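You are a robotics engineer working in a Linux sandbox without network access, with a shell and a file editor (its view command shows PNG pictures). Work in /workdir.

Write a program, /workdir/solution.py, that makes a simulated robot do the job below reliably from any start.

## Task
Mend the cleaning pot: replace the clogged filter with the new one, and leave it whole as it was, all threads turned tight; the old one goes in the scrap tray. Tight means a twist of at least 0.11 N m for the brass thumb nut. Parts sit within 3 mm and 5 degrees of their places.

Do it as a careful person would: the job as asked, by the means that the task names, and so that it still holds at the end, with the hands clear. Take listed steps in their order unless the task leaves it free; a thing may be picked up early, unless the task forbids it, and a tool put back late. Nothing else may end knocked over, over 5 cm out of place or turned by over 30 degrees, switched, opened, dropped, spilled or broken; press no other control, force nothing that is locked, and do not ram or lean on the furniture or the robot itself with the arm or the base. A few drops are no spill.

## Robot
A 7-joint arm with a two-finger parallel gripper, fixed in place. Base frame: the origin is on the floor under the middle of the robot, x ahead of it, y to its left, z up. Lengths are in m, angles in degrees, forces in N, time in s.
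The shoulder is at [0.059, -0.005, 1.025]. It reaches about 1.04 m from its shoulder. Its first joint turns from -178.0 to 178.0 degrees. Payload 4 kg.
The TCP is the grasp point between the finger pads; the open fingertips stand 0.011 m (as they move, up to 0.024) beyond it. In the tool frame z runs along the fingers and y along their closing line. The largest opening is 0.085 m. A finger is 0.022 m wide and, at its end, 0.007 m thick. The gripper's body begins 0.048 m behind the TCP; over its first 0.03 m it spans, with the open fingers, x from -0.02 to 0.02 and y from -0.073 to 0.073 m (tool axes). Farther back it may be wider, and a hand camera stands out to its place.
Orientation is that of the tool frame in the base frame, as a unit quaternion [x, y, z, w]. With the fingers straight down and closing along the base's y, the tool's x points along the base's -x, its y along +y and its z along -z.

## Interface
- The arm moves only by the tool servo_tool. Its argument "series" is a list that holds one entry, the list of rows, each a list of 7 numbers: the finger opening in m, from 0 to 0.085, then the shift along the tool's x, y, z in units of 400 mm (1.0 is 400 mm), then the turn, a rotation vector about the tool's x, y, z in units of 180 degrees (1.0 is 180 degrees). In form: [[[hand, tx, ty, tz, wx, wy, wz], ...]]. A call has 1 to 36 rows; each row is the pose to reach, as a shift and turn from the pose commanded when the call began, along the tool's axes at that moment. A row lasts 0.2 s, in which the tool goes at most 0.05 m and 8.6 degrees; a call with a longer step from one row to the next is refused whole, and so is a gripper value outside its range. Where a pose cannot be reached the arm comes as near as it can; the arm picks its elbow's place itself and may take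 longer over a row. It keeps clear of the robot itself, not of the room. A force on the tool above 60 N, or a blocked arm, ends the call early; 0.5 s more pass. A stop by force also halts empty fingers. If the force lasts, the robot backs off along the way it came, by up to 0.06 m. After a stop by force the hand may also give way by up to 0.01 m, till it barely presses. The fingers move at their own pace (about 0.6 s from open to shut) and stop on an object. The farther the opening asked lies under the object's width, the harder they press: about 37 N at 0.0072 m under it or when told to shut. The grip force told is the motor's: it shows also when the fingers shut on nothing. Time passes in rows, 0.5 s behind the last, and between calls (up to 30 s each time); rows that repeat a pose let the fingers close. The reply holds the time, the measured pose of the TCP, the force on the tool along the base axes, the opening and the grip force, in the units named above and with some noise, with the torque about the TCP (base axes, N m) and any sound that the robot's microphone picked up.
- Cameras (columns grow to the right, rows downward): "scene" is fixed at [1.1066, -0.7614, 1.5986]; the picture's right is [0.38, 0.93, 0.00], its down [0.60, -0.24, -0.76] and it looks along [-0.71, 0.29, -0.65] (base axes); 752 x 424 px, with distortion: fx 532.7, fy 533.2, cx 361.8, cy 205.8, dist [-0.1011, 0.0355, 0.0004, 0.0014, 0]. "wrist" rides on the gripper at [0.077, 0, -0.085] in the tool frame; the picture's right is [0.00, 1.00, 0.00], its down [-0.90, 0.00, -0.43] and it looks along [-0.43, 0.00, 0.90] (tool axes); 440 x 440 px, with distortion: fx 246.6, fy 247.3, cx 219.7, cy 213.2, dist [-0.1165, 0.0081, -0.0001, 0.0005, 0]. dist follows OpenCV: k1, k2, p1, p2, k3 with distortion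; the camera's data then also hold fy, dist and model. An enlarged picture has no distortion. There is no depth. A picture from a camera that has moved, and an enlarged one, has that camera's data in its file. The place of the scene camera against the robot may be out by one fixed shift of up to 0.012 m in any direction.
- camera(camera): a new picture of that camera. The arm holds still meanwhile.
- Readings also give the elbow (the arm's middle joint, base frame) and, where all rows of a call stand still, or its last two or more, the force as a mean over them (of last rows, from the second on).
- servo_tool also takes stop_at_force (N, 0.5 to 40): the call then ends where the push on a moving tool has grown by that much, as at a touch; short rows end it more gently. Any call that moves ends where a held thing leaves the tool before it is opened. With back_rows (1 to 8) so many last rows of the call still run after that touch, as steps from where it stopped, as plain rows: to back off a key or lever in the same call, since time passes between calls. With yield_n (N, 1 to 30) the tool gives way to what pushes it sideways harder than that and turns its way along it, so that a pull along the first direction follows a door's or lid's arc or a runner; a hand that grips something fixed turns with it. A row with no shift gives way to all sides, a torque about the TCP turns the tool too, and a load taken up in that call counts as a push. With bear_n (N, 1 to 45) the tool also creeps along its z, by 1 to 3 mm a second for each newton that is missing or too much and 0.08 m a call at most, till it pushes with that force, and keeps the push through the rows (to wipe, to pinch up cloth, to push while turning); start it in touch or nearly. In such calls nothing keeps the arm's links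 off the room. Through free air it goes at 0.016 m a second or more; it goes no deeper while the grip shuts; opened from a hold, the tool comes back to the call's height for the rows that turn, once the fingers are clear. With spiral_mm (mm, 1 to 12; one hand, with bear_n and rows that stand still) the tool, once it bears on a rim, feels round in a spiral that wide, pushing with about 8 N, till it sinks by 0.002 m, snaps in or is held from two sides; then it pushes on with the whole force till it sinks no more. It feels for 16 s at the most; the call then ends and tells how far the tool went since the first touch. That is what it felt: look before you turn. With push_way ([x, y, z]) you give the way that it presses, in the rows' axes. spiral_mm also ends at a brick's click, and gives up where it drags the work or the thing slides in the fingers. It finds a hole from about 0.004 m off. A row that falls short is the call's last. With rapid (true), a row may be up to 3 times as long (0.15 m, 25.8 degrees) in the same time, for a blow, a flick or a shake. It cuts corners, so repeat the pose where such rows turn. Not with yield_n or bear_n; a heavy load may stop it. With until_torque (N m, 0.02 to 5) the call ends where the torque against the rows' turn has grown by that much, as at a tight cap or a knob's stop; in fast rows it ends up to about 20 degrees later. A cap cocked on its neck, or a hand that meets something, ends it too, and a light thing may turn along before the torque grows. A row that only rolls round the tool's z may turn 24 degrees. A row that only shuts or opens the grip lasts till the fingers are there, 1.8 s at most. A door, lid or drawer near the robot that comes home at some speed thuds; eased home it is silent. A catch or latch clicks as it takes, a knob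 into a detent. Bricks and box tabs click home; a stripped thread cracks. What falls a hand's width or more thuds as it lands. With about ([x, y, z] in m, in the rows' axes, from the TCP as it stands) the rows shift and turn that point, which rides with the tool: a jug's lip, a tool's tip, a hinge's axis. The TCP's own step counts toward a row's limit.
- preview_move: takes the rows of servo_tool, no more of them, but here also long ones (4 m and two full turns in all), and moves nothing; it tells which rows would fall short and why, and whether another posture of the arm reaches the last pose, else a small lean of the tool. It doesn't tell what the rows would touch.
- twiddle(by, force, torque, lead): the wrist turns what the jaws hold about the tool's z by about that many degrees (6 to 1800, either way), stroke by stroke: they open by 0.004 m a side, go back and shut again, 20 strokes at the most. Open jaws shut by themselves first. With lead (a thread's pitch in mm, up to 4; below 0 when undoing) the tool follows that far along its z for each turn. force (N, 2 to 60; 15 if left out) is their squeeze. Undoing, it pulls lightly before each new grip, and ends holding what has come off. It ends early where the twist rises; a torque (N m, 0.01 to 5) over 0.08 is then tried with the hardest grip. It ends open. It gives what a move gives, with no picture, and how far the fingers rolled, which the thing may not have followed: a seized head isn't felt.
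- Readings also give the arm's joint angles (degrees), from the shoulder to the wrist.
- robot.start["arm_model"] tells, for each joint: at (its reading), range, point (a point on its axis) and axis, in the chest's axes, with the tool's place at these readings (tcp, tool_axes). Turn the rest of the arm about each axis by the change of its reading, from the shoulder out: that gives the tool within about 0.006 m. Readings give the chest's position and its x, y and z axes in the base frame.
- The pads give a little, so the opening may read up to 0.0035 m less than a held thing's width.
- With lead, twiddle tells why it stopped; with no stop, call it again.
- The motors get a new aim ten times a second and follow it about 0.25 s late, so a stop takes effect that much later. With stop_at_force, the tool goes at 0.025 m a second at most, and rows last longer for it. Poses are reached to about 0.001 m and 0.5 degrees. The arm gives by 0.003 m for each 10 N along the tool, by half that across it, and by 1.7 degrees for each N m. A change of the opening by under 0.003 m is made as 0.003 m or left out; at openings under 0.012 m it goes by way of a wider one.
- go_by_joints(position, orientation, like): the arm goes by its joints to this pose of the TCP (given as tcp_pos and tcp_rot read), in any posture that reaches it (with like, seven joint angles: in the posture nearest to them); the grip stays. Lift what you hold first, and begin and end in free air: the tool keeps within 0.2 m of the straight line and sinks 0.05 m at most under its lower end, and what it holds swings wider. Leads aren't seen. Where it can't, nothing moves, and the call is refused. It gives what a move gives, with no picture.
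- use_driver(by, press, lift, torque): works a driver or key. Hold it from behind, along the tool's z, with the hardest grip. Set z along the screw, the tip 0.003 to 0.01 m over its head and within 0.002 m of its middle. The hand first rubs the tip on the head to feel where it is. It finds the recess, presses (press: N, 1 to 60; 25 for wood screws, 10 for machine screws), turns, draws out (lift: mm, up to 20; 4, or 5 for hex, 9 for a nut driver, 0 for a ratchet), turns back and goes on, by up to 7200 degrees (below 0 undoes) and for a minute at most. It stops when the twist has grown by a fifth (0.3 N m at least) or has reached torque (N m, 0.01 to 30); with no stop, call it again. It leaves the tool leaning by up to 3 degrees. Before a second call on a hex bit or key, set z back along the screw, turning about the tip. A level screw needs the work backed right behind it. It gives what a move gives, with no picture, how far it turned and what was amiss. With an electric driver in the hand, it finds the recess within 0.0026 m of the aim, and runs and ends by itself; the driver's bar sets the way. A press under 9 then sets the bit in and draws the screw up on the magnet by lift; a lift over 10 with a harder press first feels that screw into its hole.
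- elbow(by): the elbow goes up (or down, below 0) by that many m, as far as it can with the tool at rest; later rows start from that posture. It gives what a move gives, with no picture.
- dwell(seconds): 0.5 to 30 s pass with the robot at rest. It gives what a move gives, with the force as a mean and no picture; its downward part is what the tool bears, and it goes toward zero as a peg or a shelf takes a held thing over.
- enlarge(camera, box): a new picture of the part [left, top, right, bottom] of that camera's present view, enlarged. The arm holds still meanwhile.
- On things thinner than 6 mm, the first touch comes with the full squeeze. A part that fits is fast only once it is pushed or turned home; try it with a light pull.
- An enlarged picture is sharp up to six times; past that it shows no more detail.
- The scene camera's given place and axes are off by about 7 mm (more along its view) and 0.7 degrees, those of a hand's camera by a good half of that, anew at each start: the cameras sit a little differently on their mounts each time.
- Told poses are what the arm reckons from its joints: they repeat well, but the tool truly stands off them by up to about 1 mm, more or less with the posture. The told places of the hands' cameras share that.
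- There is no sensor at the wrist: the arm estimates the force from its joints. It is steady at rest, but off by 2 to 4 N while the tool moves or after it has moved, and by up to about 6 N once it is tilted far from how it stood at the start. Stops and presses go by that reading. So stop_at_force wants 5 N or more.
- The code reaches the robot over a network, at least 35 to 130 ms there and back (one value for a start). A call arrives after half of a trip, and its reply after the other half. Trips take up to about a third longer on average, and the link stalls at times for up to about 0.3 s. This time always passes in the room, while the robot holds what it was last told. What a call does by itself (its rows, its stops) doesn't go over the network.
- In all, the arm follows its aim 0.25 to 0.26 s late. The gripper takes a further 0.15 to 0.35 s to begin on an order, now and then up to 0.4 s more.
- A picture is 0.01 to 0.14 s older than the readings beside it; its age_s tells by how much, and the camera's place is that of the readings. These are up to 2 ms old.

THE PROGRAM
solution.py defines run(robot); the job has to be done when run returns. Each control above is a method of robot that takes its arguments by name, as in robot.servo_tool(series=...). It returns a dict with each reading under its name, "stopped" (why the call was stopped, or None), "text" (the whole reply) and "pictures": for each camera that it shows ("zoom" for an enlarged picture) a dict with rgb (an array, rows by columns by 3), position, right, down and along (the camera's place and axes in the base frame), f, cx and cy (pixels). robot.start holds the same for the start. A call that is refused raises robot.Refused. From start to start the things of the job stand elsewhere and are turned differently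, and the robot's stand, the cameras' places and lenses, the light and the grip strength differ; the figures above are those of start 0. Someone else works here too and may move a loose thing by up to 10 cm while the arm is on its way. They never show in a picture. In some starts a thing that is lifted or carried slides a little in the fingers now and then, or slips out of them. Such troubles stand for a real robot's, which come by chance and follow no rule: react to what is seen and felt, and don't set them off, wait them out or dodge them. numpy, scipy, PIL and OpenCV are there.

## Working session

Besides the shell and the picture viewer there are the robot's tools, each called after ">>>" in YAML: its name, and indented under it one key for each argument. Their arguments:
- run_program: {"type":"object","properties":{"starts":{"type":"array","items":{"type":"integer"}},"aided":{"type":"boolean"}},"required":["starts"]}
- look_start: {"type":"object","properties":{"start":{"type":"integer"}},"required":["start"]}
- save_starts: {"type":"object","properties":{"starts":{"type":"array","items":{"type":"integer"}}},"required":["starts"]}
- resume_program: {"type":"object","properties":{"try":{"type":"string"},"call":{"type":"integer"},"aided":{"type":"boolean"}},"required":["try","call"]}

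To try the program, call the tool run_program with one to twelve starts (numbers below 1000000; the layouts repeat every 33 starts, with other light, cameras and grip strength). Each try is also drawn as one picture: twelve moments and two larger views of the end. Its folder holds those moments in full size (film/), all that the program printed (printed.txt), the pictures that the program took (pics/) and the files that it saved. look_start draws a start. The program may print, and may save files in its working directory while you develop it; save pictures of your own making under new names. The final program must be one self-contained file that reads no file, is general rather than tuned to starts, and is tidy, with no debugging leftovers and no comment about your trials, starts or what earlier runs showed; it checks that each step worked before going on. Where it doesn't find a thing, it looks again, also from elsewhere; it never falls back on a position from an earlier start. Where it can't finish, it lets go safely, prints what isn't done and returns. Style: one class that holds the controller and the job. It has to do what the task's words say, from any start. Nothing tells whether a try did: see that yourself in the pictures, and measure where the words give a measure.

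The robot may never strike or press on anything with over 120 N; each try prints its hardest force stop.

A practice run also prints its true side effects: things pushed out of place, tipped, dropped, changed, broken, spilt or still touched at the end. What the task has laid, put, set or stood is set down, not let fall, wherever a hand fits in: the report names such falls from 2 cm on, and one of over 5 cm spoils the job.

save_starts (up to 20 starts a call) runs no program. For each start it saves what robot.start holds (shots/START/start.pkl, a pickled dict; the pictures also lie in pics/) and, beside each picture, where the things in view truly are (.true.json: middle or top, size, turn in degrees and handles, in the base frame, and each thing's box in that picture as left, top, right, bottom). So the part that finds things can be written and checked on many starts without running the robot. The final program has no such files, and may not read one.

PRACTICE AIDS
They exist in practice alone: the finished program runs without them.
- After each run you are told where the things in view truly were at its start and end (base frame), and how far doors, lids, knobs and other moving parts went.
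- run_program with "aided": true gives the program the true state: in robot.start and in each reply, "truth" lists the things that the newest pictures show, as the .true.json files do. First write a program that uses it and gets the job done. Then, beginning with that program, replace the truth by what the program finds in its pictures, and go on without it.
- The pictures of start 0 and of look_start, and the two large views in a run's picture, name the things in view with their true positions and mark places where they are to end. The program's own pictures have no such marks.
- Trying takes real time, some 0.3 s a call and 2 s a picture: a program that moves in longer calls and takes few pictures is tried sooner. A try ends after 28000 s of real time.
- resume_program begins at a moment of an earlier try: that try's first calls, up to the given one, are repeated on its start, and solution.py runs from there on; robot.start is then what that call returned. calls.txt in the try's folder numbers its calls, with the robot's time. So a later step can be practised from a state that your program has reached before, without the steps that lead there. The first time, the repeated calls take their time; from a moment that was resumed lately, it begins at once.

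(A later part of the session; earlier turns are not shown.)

```bash
cd /workdir; for s in 1 5 13 17 19 22 6 10 23; do echo == $s; grep -E " X |Traceback|Error" runs/020_start$s/log.txt | sed -e 's/array//g' | cut -c1-190; done; grep -E "gap|twiddle|roll|lifts" runs/020_start1/log.txt | cut -c1-170
```

```text
== 1
 192.8 X drop thumb nut from pot 0.091 tilt 40 ('TRUE', [0.423, -0.317, 0.748], -3.0, 180) pot [ 0.29 -0.44  0.74]
 212.4 X result True 31s ('TRUE', [0.423, -0.317, 0.915], -3.0, 180) (([ 0.43, -0.32,  0.91]), ([ 0., -0.,  1.]))
 220.6 X drop thumb nut from pot 0.053 tilt 40 ('TRUE', [0.269, -0.586, 0.748], 6.0, 180) pot [ 0.29 -0.44  0.74]
 350.7 X result False 138s ('TRUE', [0.269, -0.586, 0.748], 6.0, 180) None
== 5
 214.8 X drop thumb nut from pot 0.037 tilt 20 ('TRUE', [0.164, -0.541, 0.748], 160.0, 180) pot [ 0.15 -0.65  0.74]
 232.6 X result True 29s ('TRUE', [0.164, -0.54, 0.916], 160.0, 180) (([ 0.16, -0.54,  0.91]), ([0., 0., 1.]))
 242.4 X drop thumb nut from pot 0.066 tilt 0 ('TRUE', [0.077, -0.7, 0.748], 24.0, 180) pot [ 0.15 -0.65  0.74]
 358.1 X result False 126s ('TRUE', [0.077, -0.7, 0.748], 24.0, 180) None
== 13
 204.4 X drop thumb nut from pot 0.003 tilt 0 ('TRUE', [1.668, -0.147, 0.013], 9.0, 90) pot [ 0.28 -0.53  0.74]
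 538.0 X result False 344s  None
== 17
 229.7 X drop guard from pot 0.005 tilt 0 ('TRUE', [0.863, -0.059, 0.015], -113.0, 180) pot [ 0.31 -0.54  0.74]
 574.6 X result False 351s  None
== 19
 246.5 X drop guard from pot 0.184 tilt 0 ('TRUE', [0.266, -0.349, 0.755], -170.0, 0) pot [ 0.24 -0.55  0.74]
 268.0 X result True 29s ('TRUE', [0.267, -0.348, 0.915], -170.0, 1) (([ 0.27, -0.35,  0.9 ]), ([0.01, 0.01, 1.  ]))
 275.7 X drop guard from pot 0.039 tilt 0 ('TRUE', [0.105, -0.371, 0.755], -82.0, 180) pot [ 0.24 -0.55  0.74]
 463.7 X result True 196s ('TRUE', [0.104, -0.669, 0.915], 19.0, 0) (([ 0.1 , -0.67,  0.9 ]), ([-0., -0.,  1.]))
 471.6 X drop guard from pot 0.010 tilt 40 ('TRUE', [-0.101, -0.796, 0.758], 25.0, 90) pot [ 0.24 -0.55  0.74]
 626.5 X result True 163s ('TRUE', [0.38, -0.442, 0.915], -159.0, 0) (([ 0.38, -0.44,  0.9 ]), ([-0.,  0.,  1.]))
== 22
 245.0 X drop guard from pot 0.197 tilt 40 ('TRUE', [0.179, -0.491, 0.758], 48.0, 90) pot [ 0.29 -0.63  0.74]
 299.0 X result True 63s ('TRUE', [0.361, -0.473, 0.916], 35.0, 0) (([ 0.36, -0.47,  0.9 ]), ([ 0., -0.,  1.]))
 307.2 X drop guard from pot 0.165 tilt 20 ('TRUE', [0.111, -0.797, 0.755], -22.0, 180) pot [ 0.29 -0.63  0.74]
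 662.0 X result True 363s ('TRUE', [0.375, -0.478, 0.916], 95.0, 0) (([ 0.38, -0.48,  0.9 ]), ([-0., -0.,  1.]))
== 6
  76.3 X drop new filter from pot 0.099 tilt 0 ('TRUE', [0.371, -0.474, 0.753], -102.0, 0) pot [ 0.28 -0.55  0.74]
  90.9 X result True 22s ('TRUE', [0.371, -0.474, 0.916], -101.0, 0) (([ 0.37, -0.47,  0.9 ]), ([ 0., -0.,  1.]))
 100.0 X drop new filter from pot 0.054 tilt 40 ('TRUE', [0.355, -0.395, 0.753], 80.0, 90) pot [ 0.28 -0.55  0.74]
 216.8 X result True 126s ('TRUE', [0.45, -0.504, 0.916], 110.0, 0) (([ 0.45, -0.5 ,  0.9 ]), ([0., 0., 1.]))
 225.4 X drop new filter from pot 0.173 tilt 20 ('TRUE', [0.104, -0.507, 0.753], 7.0, 90) pot [ 0.28 -0.55  0.74]
 255.3 X result False 38s ('TRUE', [0.104, -0.495, 0.899], 16.0, 87) (([ 0.1 , -0.48,  0.9 ]), ([ 0.12, -0.99, -0.  ]))
== 10
  76.8 X drop new filter from pot 0.172 tilt 0 ('TRUE', [0.162, -0.461, 0.753], 156.0, 90) pot [ 0.33 -0.44  0.74]
 127.8 X result True 58s ('TRUE', [0.497, -0.405, 0.917], 29.0, 0) (([ 0.5 , -0.41,  0.9 ]), ([-0., -0.,  1.]))
 135.3 X drop new filter from pot 0.042 tilt 0 ('TRUE', [0.224, -0.596, 0.753], 92.0, 90) pot [ 0.33 -0.44  0.74]
 272.3 X result False 144s ('TRUE', [0.224, -0.596, 0.753], 92.0, 90) None
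== 23
  76.2 X drop new filter from pot 0.081 tilt 20 ('TRUE', [0.343, -0.529, 0.753], 19.0, 90) pot [ 0.31 -0.59  0.74]
 240.3 X result True 172s ('TRUE', [0.357, -0.42, 0.917], 72.0, 1) (([ 0.36, -0.42,  0.9 ]), ([-0.,  0.,  1.]))
 247.0 X drop new filter from pot 0.075 tilt 20 ('TRUE', [0.365, -0.524, 0.753], 24.0, 90) pot [ 0.31 -0.59  0.74]
 500.3 X result False 260s ('TRUE', [0.453, -0.483, 0.753], 130.0, 90) None
  66.1   gap 0.17 [0.3, 0.7, -1.4] [('pot', -173.0), ('nut', -173.0)]
 111.0   gap 2.92 [1.2, -0.2, -0.4] [('pot', -157.0), ('nut', 13.0)]
 152.6   gap 4.87 [0.2, 1.7, -0.8] [('pot', -134.0), ('nut', -164.0)]
 169.9   gap 5.80 [0.6, 0.8, -0.9] [('pot', -122.0), ('nut', 133.0)]
 173.6   roll -150 -150.5 None j7 8.7 F [-2.7, 2.3, -1.6] T [0.12, 0.12, -0.19] 
 176.5   roll -150 -149.5 None j7 130.2 F [-0.3, 0.6, 0.2] T [-0.02, 0.22, -0.06] 
 178.8   fit 21 lifts_off<unscrew<quick_unscrew<take d [-0.96  0.1  -0.55] q 0.71
```

```bash
cd /workdir && for s in 1 5 10; do echo == $s; tac runs/020_start$s/log.txt | sed '/X drop/q' | tac | sed -e 's/array//g' -e 's/<take.*job//' -e 's/stopped in row//' | cut -c1-200 | head -16; done
```

```text
== 1
 220.6 X drop thumb nut from pot 0.053 tilt 40 ('TRUE', [0.269, -0.586, 0.748], 6.0, 180) pot [ 0.29 -0.44  0.74]
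 220.6 STEP recover real 320
 223.8   recognise 27 thumb nut [ 229.8 -481.6  740. ] None ('TRUE', [0.269, -0.586, 0.748], 6.0, 180)
 223.8   recognise 29 thumb nut [ 265.8 -571.6  740. ] (([ 260.62, -577.26,  752.61]), ([ 0.63,  0.77, -0.06]), 'q 0.89') ('TRUE', [0.269, -0.586, 0.748], 6.0, 180)
 228.8   recognise 30 thumb nut [ 265.69 -571.1   740.  ] (([ 269.8 , -587.79,  762.23]), ([ 0.,  0., -1.]), 'q 0.75') ('TRUE', [0.269, -0.586, 0.748], 6.0, 180)
 228.8   plan [ 283.19 -586.7   766.86] turn 74 lean [-3.65 44.85  0.  ]
 238.3   fit 31 grasp<take<take_upright d [ 9.58 -3.69  0.  ] q 0.14
Setback (recover): the thumb nut is no longer where it was
 244.2   recognise 32 thumb nut [ 269.8  -587.79  740.  ] (([ 270.08, -587.67,  760.57]), ([ 0.,  0., -1.]), 'q 0.75') ('TRUE', [0.269, -0.586, 0.748], 6.0, 180)
 244.2   plan [ 283.47 -586.58  766.11] turn 74 lean [-3.67 44.85  0.  ]
 253.6   fit 33 grasp<take<take_upright d [11.86  2.4   0.  ] q 0.23
Setback (recover): the thumb nut is no longer where it was
 259.4   recognise 34 thumb nut [ 270.08 -587.67  740.  ] (([ 270.11, -587.75,  760.92]), ([ 0.,  0., -1.]), 'q 0.76') ('TRUE', [0.269, -0.586, 0.748], 6.0, 180)
 259.4   plan [ 283.5  -586.65  766.11] turn 74 lean [-3.67 44.85  0.  ]
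 268.9   fit 35 grasp<take<take_upright d [7.56 1.8  0.  ] q 0.13
Setback (recover): the thumb nut is no longer where it was
== 5
 242.4 X drop thumb nut from pot 0.066 tilt 0 ('TRUE', [0.077, -0.7, 0.748], 24.0, 180) pot [ 0.15 -0.65  0.74]
 242.4 STEP recover real 345
 245.2   recognise 24 thumb nut [  72.5 -703.8  739.8] (([  74.42, -699.12,  739.8 ]), ([0., 0., 1.]), 'q 0.72') ('TRUE', [0.077, -0.7, 0.748], 24.0, 180)
 245.2   plan [  74.42 -699.12  766.3 ] turn -60 lean [ 0. -0.  0.]
 253.4   stop move<approach<grasp<take [0.0746, -0.699, 0.7801] [0.9, 0.1, 3.7]  8: the force on the tool  []
 255.0   stop move<approach<grasp<take [0.0743, -0.6991, 0.78] [1.5, 0.8, 4.0]  5: the force on the tool  []
Setback (recover): the hand met something on its way down
 260.1   recognise 25 thumb nut [  74.42 -699.12  739.8 ] (([  74.51, -698.64,  739.8 ]), ([0., 0., 1.]), 'q 0.65') ('TRUE', [0.077, -0.7, 0.748], 24.0, 180)
 260.1   plan [  74.51 -698.64  766.3 ] turn -60 lean [ 0. -0.  0.]
 268.1   stop move<approach<grasp<take [0.0747, -0.6987, 0.78] [-0.7, 2.4, 3.4]  8: the force on the tool  []
 269.6   stop move<approach<grasp<take [0.0748, -0.699, 0.78] [-0.2, 1.7, 3.7]  4: the force on the tool  []
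Setback (recover): the hand met something on its way down
 274.6   recognise 26 thumb nut [  74.51 -698.64  739.8 ] (([  74.4 , -698.94,  739.8 ]), ([0., 0., 1.]), 'q 0.66') ('TRUE', [0.077, -0.7, 0.748], 24.0, 180)
 274.6   plan [  74.4  -698.94  766.3 ] turn -60 lean [ 0. -0.  0.]
 282.4   stop move<approach<grasp<take [0.0747, -0.699, 0.7796] [-0.2, 2.4, 3.2]  8: the force on the tool  []
 284.0   stop move<approach<grasp<take [0.0748, -0.6991, 0.7795] [0.1, 4.1, 4.6]  5: the force on the tool  []
== 10
 135.3 X drop new filter from pot 0.042 tilt 0 ('TRUE', [0.224, -0.596, 0.753], 92.0, 90) pot [ 0.33 -0.44  0.74]
 135.3 STEP recover real 151
 137.6   recognise 23 new filter [ 279.8 -516.3  740.1] None ('TRUE', [0.224, -0.596, 0.753], 92.0, 90)
 137.6   recognise 25 new filter [ 249.8 -604.3  740.1] (([ 253.03, -602.58,  752.26]), ([-1.  , -0.01, -0.04]), 'q 0.79') ('TRUE', [0.224, -0.596, 0.753], 92.0, 90)
 137.6   recognise 26 new filter [ 119.8 -378.3  740.1] None ('TRUE', [0.224, -0.596, 0.753], 92.0, 90)
 137.6   recognise 27 new filter [  49.8 -402.3  740.1] None ('TRUE', [0.224, -0.596, 0.753], 92.0, 90)
 144.8   recognise 28 new filter [ 240.04 -602.69  740.1 ] (([ 236.4 , -594.98,  750.18]), ([-1.  , -0.03, -0.01]), 'q 0.96') ('TRUE', [0.224, -0.596, 0.753], 92.0, 90)
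 144.8   plan [ 211.08 -595.67  767.37] turn -103 lean [  0.97 -35.44   0.  ]
 154.8   fit 29 grasp<take<take_upright d [8.63 0.42 0.  ] q 0.57
Setback (recover): the new filter is no longer where it was
 161.3   recognise 30 new filter [ 223.4  -595.33  740.1 ] (([ 236.48, -595.27,  750.53]), ([-1.  , -0.03,  0.  ]), 'q 0.88') ('TRUE', [0.224, -0.596, 0.753], 92.0, 90)
 161.3   plan [ 211.3  -595.94  767.41] turn -103 lean [  0.93 -34.95   0.  ]
 171.2   fit 31 grasp<take<take_upright d [7.28 0.09 0.  ] q 0.63
Setback (recover): the new filter is no longer where it was
 177.7   recognise 32 new filter [ 223.48 -595.62  740.1 ] (([ 236.41, -595.34,  750.7 ]), ([-1.  , -0.03, -0.  ]), 'q 0.90') ('TRUE', [0.224, -0.596, 0.753], 92.0, 90)
 177.7   plan [ 211.19 -596.06  767.4 ] turn -103 lean [  1.   -35.11   0.  ]
```

```bash
cd /workdir; ls; wc -l src/main.py; sed -n 1,420p src/main.py
```

```text
dev
pics
runs
shots
solution.py
src
start0
summ.py
1087 src/main.py
"""Mend the cleaning pot: nut and guard off, clogged filter to the scrap tray, new filter, guard and nut on."""
from collections import namedtuple

import cv2
import numpy as np
from scipy.optimize import least_squares
from scipy.spatial.transform import Rotation

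# A round edge, in m along a thing's axis from its base. With low < high it is the outline of a solid
# cylinder; with low == high a flat ring, of which side names the half that is used, seen from the camera.
Edge = namedtuple('Edge', 'tone radius low high side')
# seat: the base's height over the table on the pot; waist: the height at which the pads take it;
# outline: all that tells how it lies, its body first; face: the edges that place it best when upright.
Part = namedtuple('Part', 'name radius height seat waist outline face')
Sighting = namedtuple('Sighting', 'base axis quality evidence picture points pixels normals')
Hold = namedtuple('Hold', 'part base axis')

LID = Edge('dark', 0.04086, 0.0836, 0.0836, 'far')
KNURL = Edge('brass', 0.0126, 0.0043, 0.016, 'all')
CAGE = Edge('blue', 0.0179, 0.0006, 0.0298, 'all')
CAP_RIM = Edge('any', 0.0129, 0.026, 0.026, 'far')
CAP_HOLE = Edge('dark', 0.00305, 0.026, 0.026, 'near')
FILTER_FACE = (CAP_RIM, CAP_HOLE, Edge('dark', 0.013, 0.0016, 0.0016, 'near'))
NUT = Part('thumb nut', 0.0126, 0.016, 0.118, 0.0075,
           (KNURL, Edge('brass', 0.0075, 0.0, 0.0043, 'all'), Edge('dark', 0.003, 0.0, 0.0, 'near')), (KNURL,))
GUARD = Part('guard', 0.0179, 0.03, 0.088, 0.016,
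             (CAGE, Edge('dark', 0.0033, 0.03, 0.03, 'all'), Edge('dark', 0.016, 0.0, 0.0, 'near')), (CAGE,))
NEW = Part('new filter', 0.013, 0.026, 0.088, 0.013,
           (Edge('any', 0.0128, 0.002, 0.026, 'all'), Edge('dark', 0.013, 0.0, 0.002, 'all'), CAP_HOLE), FILTER_FACE)
OLD = Part('clogged filter', 0.013, 0.026, 0.088, 0.013, (Edge('dark', 0.0129, 0.0, 0.026, 'all'),), FILTER_FACE)

UP = np.array([0.0, 0.0, 1.0])
TABLE_HEIGHT = 0.74          # first guess; a touch on the nut corrects it
STUD_TOP = 0.127
THREAD_PITCH = 0.001
THREAD_LENGTH = 0.006
SNUG, TIGHT = 0.1, 0.16      # N m: over the 0.11 asked, and under what turns the pot on the table
TRAY_HALF = (0.054, 0.039)
TRAY_FLOOR = 0.004
CRUISE = 0.195               # the TCP's height over the table at which a held part clears the pot
FINGERTIP = 0.0238           # beyond the TCP, with the fingers shut
BITE = 0.019                 # a part's waist lies this far beyond the TCP
FOREARM, HAND_LENGTH = 0.729, 0.3095     # shoulder to wrist at most, and wrist to TCP
PITCH_RANGE = (-35.0, 50.0)  # about the closing line, above 0 with the hand camera raised
CELL = 0.002
ATTEMPTS = 8


class PotMender:
    """Finds the things with the cameras, moves the arm and does the job."""

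    def __init__(self, robot):
        self.robot = robot
        self.state = robot.start
        self.opening = min(robot.start['opening'], 0.085)
        joints = np.array(robot.start['arm_model']['point'])
        self.shoulder = robot.start['chest position'] + np.array([*joints[0, :2], joints[1, 2]])
        self.lenses = {name: dict(picture, camera=name) for name, picture in robot.start['pictures'].items()}
        wrist = self.lenses['wrist']
        self.eye = {key: np.array(wrist[key]) @ self.axes for key in ('right', 'down', 'along')}
        self.eye['position'] = (wrist['position'] - self.position) @ self.axes
        self.mount = np.zeros(6)
        self.table = TABLE_HEIGHT
        self.pot = self.tray = self.held = None
        self.tray_turn = 0.0
        self.fitted = [OLD, GUARD, NUT]
        self.places = {}

    # ------------------------------------------------------------------ the job

    def mend(self):
        steps = [('measure the pot', self.study_pot),
                 ('find the scrap tray', self.find_tray),
                 ('find the new filter', lambda: self.find(NEW)),
                 ('take the thumb nut off', lambda: self.put_aside(NUT)),
                 ('take the guard off', lambda: self.put_aside(GUARD)),
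                 ('put the clogged filter in the scrap tray', self.scrap_filter),
                 ('fit the new filter', lambda: self.fit_on(NEW)),
                 ('fit the guard', lambda: self.fit_on(GUARD)),
                 ('screw the thumb nut tight', self.screw_nut)]
        for index, (name, step) in enumerate(steps):
            if not self.persist(name, step):
                self.persist('let go', self.withdraw)
                print('Not done: ' + '; '.join(name for name, _ in steps[index:]) + '.')
                return
        self.persist('clear the hand', self.withdraw)
        print('The pot is mended and the clogged filter lies in the scrap tray.')

    def persist(self, name, step):
        """Every step begins by looking how things stand, so after a setback it is simply begun again."""
        for _ in range(ATTEMPTS):
            try:
                step()
                return True
            except (RuntimeError, self.robot.Refused) as setback:
                print(f'Setback ({name}): {setback}')
        return False

    def study_pot(self):
        """Learn the hand camera's error from views round the pot, and the table's height from a touch."""
        self.mount, self.table = np.zeros(6), TABLE_HEIGHT
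        self.find_pot()
        views = [self.view_pot(CRUISE, turn) for turn in (110, -110, 0)]
        self.learn_mount(views)
        top = self.pot + (NUT.seat + NUT.height + FINGERTIP) * UP
        self.move(top + 0.02 * UP, self.frame(top), opening=0.0)
        touched = self.move(top - 0.01 * UP, step=0.002, force=6)
        self.table += self.position[2] - top[2]
        self.move(self.position + 0.015 * UP)
        if not touched:
            raise RuntimeError('the nut was not under the fingers')
        self.set_fingers(self.gape(NUT))
        self.learn_mount(views)
        views += [self.view_pot(NUT.seat + NUT.waist + BITE + 0.002, turn) for turn in (0, 110)]
        self.learn_mount(views)

    def view_pot(self, height, turn):
        position = self.pot + height * UP
        if self.move(position, self.frame(position, turn), force=10 if self.position[2] > position[2] + 0.01 else None):
            raise RuntimeError('the hand met something over the pot')
        picture = self.look(self.pot + 0.105 * UP, 0.06)
        seen = self.fit(picture, self.stack(), self.pot, reach=0.025, lift=0.015)
        if seen.quality < 0.6:
            raise RuntimeError('the pot is no longer where it was')
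        return seen

    def put_aside(self, part):
        self.take(part)
        self.park()

    def scrap_filter(self):
        self.take(OLD)
        self.find_tray()
        if not self.set_down([self.tray + TRAY_FLOOR * UP]):
            raise RuntimeError('the hand does not fit into the tray')
        self.find(OLD)
        if np.any(np.abs((self.places[OLD] - self.tray) @ self.tray_axes()) > TRAY_HALF):
            raise RuntimeError('the clogged filter is not in the tray')

    def fit_on(self, part):
        if part not in self.fitted or self.on_stud(part) is None:
            self.take_upright(part, 20)
            self.thread_on()
            self.release()
            self.fitted.append(part)
        seen = self.on_stud(part)
        if seen is None or abs(seen.base[2] - self.table - part.seat) > 0.002:
            if seen is not None:
                self.take(part)
            raise RuntimeError(f'the {part.name} is not on its seat')

    def screw_nut(self):
        if NUT not in self.fitted or self.on_stud(NUT) is None:
            self.take_upright(NUT, 2)
            self.thread_on()
            self.held = None
            self.fitted.append(NUT)
            self.twiddle(360, torque=SNUG)
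        for _ in range(10):
            by = np.clip(360 * self.centre_on_nut(0) / THREAD_PITCH + 120, 60, 720)
            if 'twist' in self.twiddle(by, torque=SNUG) and self.centre_on_nut(0) < 0.001 and self.tighten():
                return
        self.take(NUT)
        raise RuntimeError('the nut does not come tight on the guard')

    def withdraw(self):
        """Set down what is still held and lift the hand clear."""
        if self.held:
            self.park()
        self.rise()
        position = self.position + 0.08 * UP
        self.move(position, self.frame(position))

    # ------------------------------------------------------------------ the nut on its thread

    def centre_on_nut(self, turn):
        """Bring the open fingers round the nut on the stud, and tell the gap between it and its seat."""
        for _ in range(4):
            seen = self.on_stud(NUT)
            if seen is None:
                raise RuntimeError('the nut is not on the stud')
            target = seen.base + (NUT.waist + BITE) * UP
            axes = self.frame(target, turn)
            self.set_fingers(self.gape(NUT))
            if np.linalg.norm(target - self.position) > 0.008:
                self.approach(target, axes)
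            elif axes[:, 0] @ self.axes[:, 0] < 0.95:
                self.move(target, axes)
            else:
                self.settle(target, axes)
                return seen.base[2] - self.table - NUT.seat
        raise RuntimeError('the pot does not stay in place')

    def roll(self, by, step=20):
        """Turn the tool clockwise about its own axis, following the thread."""
        shares = np.linspace(0, 1, int(np.ceil(abs(by) / step)) + 1)[1:]
        self.send(np.outer(shares, [0, 0, by / 360 * THREAD_PITCH / 0.4, 0, 0, by / 180]))

    def twiddle(self, by, **limits):
        self.note(self.robot.twiddle(by=float(by), lead=float(np.sign(by) * 1000 * THREAD_PITCH), **limits))
        self.opening = self.state['opening']
        return self.state['stopped'] or ''

    def unscrew(self):
        """Twiddle the nut nearly to the thread's end, and roll it off in one stroke that doesn't tug at the pot."""
        left = np.inf
        for _ in range(10):
            before, left = left, THREAD_LENGTH - self.centre_on_nut(-120)
            if left > 0.0006:
                by = min(720, 360 * (left - 0.0003) / THREAD_PITCH)
                free = 'come off' in self.twiddle(-by, force=15 if left < before - 0.0002 else 35)
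            else:
                self.set_fingers(2 * NUT.radius - 0.004)
                self.roll(-150)
                self.roll(-150)
                free = self.lifts_off()
            if free:
                self.set_fingers(0.0)
                self.take_note(NUT, self.position - (NUT.waist + BITE) * UP, UP)
                return
        raise RuntimeError('the nut does not come off')

    def lifts_off(self):
        """Raise the gripped nut a little, and see that the pot stays down."""
        start = self.position
        self.move(start + 0.007 * UP, step=0.002)
        picture = self.look(self.pot + 0.11 * UP, 0.055)
        pot = self.fit(picture, self.stack(with_nut=False), self.pot, reach=0.003, lift=0.008)
        if pot.quality > 0.35 and pot.base[2] < self.table + 0.002:
            return True
        self.move(start, step=0.002)
        return False

    def tighten(self):
        """Turn the snug nut on, leaning on it to keep the pot still; tell whether it then bears the full twist."""
        self.set_fingers(0.0)
        self.move(self.position - 0.002 * UP)
        self.roll(16, step=2)
        self.set_fingers(self.gape(NUT))
        self.centre_on_nut(0)
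        return 'twist' in self.twiddle(12, torque=TIGHT)

    # ------------------------------------------------------------------ handling parts

    @staticmethod
    def gape(part):
        return 2 * part.radius + 0.014

    def take(self, part):
        """Get the part into the hand from wherever it is, and lift it."""
        if self.held is None:
            seen = self.find(part)
            if part is NUT and part in self.fitted:
                self.unscrew()
            else:
                self.grasp(part, seen)
        if part in self.fitted:
            self.fitted.remove(part)
            self.move(self.position + (STUD_TOP + 0.005 - self.held_height()) * UP, step=0.01)
        self.rise()

    def take_upright(self, part, slant):
        """Hold the part within slant degrees of the tool's axis, standing it up on the table as needed."""
        for _ in range(6):
            self.take(part)
            if -self.held.axis[2] > np.cos(np.radians(slant)):
                return
            self.park()
        raise RuntimeError(f'the {part.name} will not stand upright')

    def grasp(self, part, seen):
        position, axes = self.plan_grasp(part, seen)
        self.approach(position, axes, self.gape(part))
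        picture = self.look(seen.base + part.waist * seen.axis, 0.05 if part in self.fitted else 0.035)
        if part in self.fitted:
            check = self.fit(picture, self.stack(), self.pot)
            shift = check.base - self.pot
        else:
            check = self.fit(picture, part.face if seen.axis[2] > 0.99 else part.outline, seen.base, seen.axis, 0.008)
            shift = check.base - seen.base
        if check.quality < 0.4 or np.linalg.norm(shift) > 0.005:
            raise RuntimeError(f'the {part.name} is no longer where it was')
        self.settle(position + shift, axes)
        self.set_fingers(0.0)
        width = part.height if abs(axes[:, 1] @ seen.axis) > 0.7 else 2 * part.radius
        if abs(self.state['opening'] - width) > 0.005:
            self.set_fingers(self.gape(part))
            raise RuntimeError(f'the fingers did not close on the {part.name}')
        self.take_note(part, seen.base + shift, seen.axis)

    def take_note(self, part, base, axis):
        self.held = Hold(part, (base - self.position) @ self.axes, axis @ self.axes)

    def held_pose(self):
        return self.position + self.axes @ self.held.base, self.axes @ self.held.axis

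    def held_height(self):
        return self.held_pose()[0][2] - self.table

    def check_hold(self, picture):
        """See where the part now sits in the fingers, and tell whether it was seen there."""
        part, (base, axis) = self.held.part, self.held_pose()
        shape = part.face if axis[2] > 0.9 else part.outline
        seen = self.fit(picture, shape, base, axis, reach=0.004, lift=0.012)
        if abs(seen.base[2] - base[2]) < 0.0018:
            seen = self.fit(picture, shape, base, axis, reach=0.004)
        if seen.quality > 0.5:
            self.take_note(part, seen.base, axis)
        return seen.quality > 0.5

    def held_pitch(self):
        """The tool's pitch at which the held part stands upright."""
        return np.degrees(np.arctan2(self.held.axis[0], -self.held.axis[2]))

    def thread_on(self):
        """Lower the held part over the stud until it rests on the pot, or the nut on the thread's start."""
        part = self.held.part
        entry = STUD_TOP - (part.height - 0.002 if part is GUARD else 0.0)
        home = STUD_TOP - 0.002 if part is NUT else part.seat + 0.004
        for _ in range(4):
            axes = self.frame(self.pot, pitch=0.0 if part is NUT else self.held_pitch())
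            self.hover_with_part(axes)
            self.move(self.place_for(self.pot + (STUD_TOP + 0.004) * UP, axes), axes, step=0.02)
            if part is not GUARD or not self.move(self.place_for(self.pot + (entry + 0.004) * UP, axes), force=8):
                self.settle(self.place_for(self.pot + (entry + 0.002) * UP, axes), axes)
                self.move(self.place_for(self.pot + (part.seat - 0.012) * UP, axes), step=0.002, force=6)
                for _ in range(2):
                    if self.held_height() > home:
                        self.send([[0.0] * 6] * 5, bear_n=6, spiral_mm=3, push_way=list(map(float, -UP @ axes)))
            if part is not NEW:
                self.check_hold(self.look(self.pot + 0.115 * UP, 0.055))
            if self.held_height() < home:
                return
            self.move(self.position + (STUD_TOP + 0.005 - self.held_height()) * UP, step=0.01)
        self.park()
        raise RuntimeError(f'the {part.name} does not go over the stud')

    def hover_with_part(self, axes):
        """Hold the part beside the stud, where one picture shows both it and the pot's lid."""
        for _ in range(2):
            back = self.frame(self.pot)[:, 0] * 0.035
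            position = self.place_for(self.pot - back + (STUD_TOP + 0.018) * UP, axes)
            self.travel(position, axes)
            self.move(position, axes)
            picture = self.look(self.pot - back / 2 + 0.125 * UP, 0.06)
            if self.track_pot(picture):
                if self.check_hold(picture):
                    return
                part = self.held.part
                self.park()
                raise RuntimeError(f'the {part.name} has turned in the fingers')
            self.find_pot()
        raise RuntimeError('the pot does not stay in place')

    def place_for(self, base, axes):
        """Where the TCP must be for the held part's base to be there."""
        return base - axes @ self.held.base

    def park(self):
        """Set the held part down on a bare piece of the table."""
        self.rise()
        for camera in ('scene', 'wrist'):
            spots = self.parking_spots(self.snap(camera))
            if self.set_down(spots, check_bare=True):
                return
        raise RuntimeError('there is no free place on the table')

    def set_down(self, spots, check_bare=False):
        """Put the held part on the first of these spots that has room for the hand."""
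        part = self.held.part
        for spot in spots:
            axes = self.plan_set_down(spot)
            if axes is None:
                continue
            self.travel(self.rest_position(spot, axes), axes)
            if check_bare:
                cells = self.grid(spot, 0.15)
                near = np.linalg.norm(cells - spot[:2], axis=-1) < 0.025
                picture = self.snap('wrist')
                visible = self.plan(picture, self.unhidden(picture), cells, 0.0)[0][near] > 0.5
                if np.mean(visible & ~self.bare(picture, cells)[near]) > 0.1:
                    continue
            self.check_hold(self.look(self.position + BITE * self.axes[:, 2], 0.04))
            position = self.rest_position(spot, axes)
            self.approach(position + 0.015 * UP, axes)
            self.move(position - 0.02 * UP, step=0.002, force=6)
            if self.position[2] > position[2] + 0.01:
                raise RuntimeError('the part met something above the table')
            self.places[part] = spot
            self.release()
            return True
        return False

    def rest_position(self, spot, axes):
        """Where the TCP is when the held part rests with its middle over the spot."""
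        part, axis = self.held.part, axes @ self.held.axis
        return self.place_for(self.resting_base(part, spot, axis), axes)

    @staticmethod
    def resting_base(part, spot, axis):
        slope = np.sqrt(max(0.0, 1 - axis[2] ** 2))
        depth = max(edge.radius * slope - height * axis[2] for edge in part.outline for height in edge[2:4])
        return spot + depth * UP - axis * [1, 1, 0] * part.height / 2

    def release(self):
        part, self.held = self.held.part, None
        self.set_fingers(self.gape(part))
        self.move(self.position + 0.03 * UP, step=0.015)

    # ------------------------------------------------------------------ choosing poses

    def plan_grasp(self, part, seen):
        """The reachable grasp with most room that leaves the part nearest to being stood upright."""
        waist = seen.base + (part.waist if seen.axis[2] > 0.9 else part.height * 0.55) * seen.axis
        if part in self.fitted:
            return waist + BITE * UP, self.frame(waist)
        across = np.cross(UP, seen.axis) if abs(seen.axis[2]) < 0.99 else self.frame(waist)[:, 1]
        across = across - seen.axis * (across @ seen.axis)
        across /= np.linalg.norm(across)
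        grips = []
```

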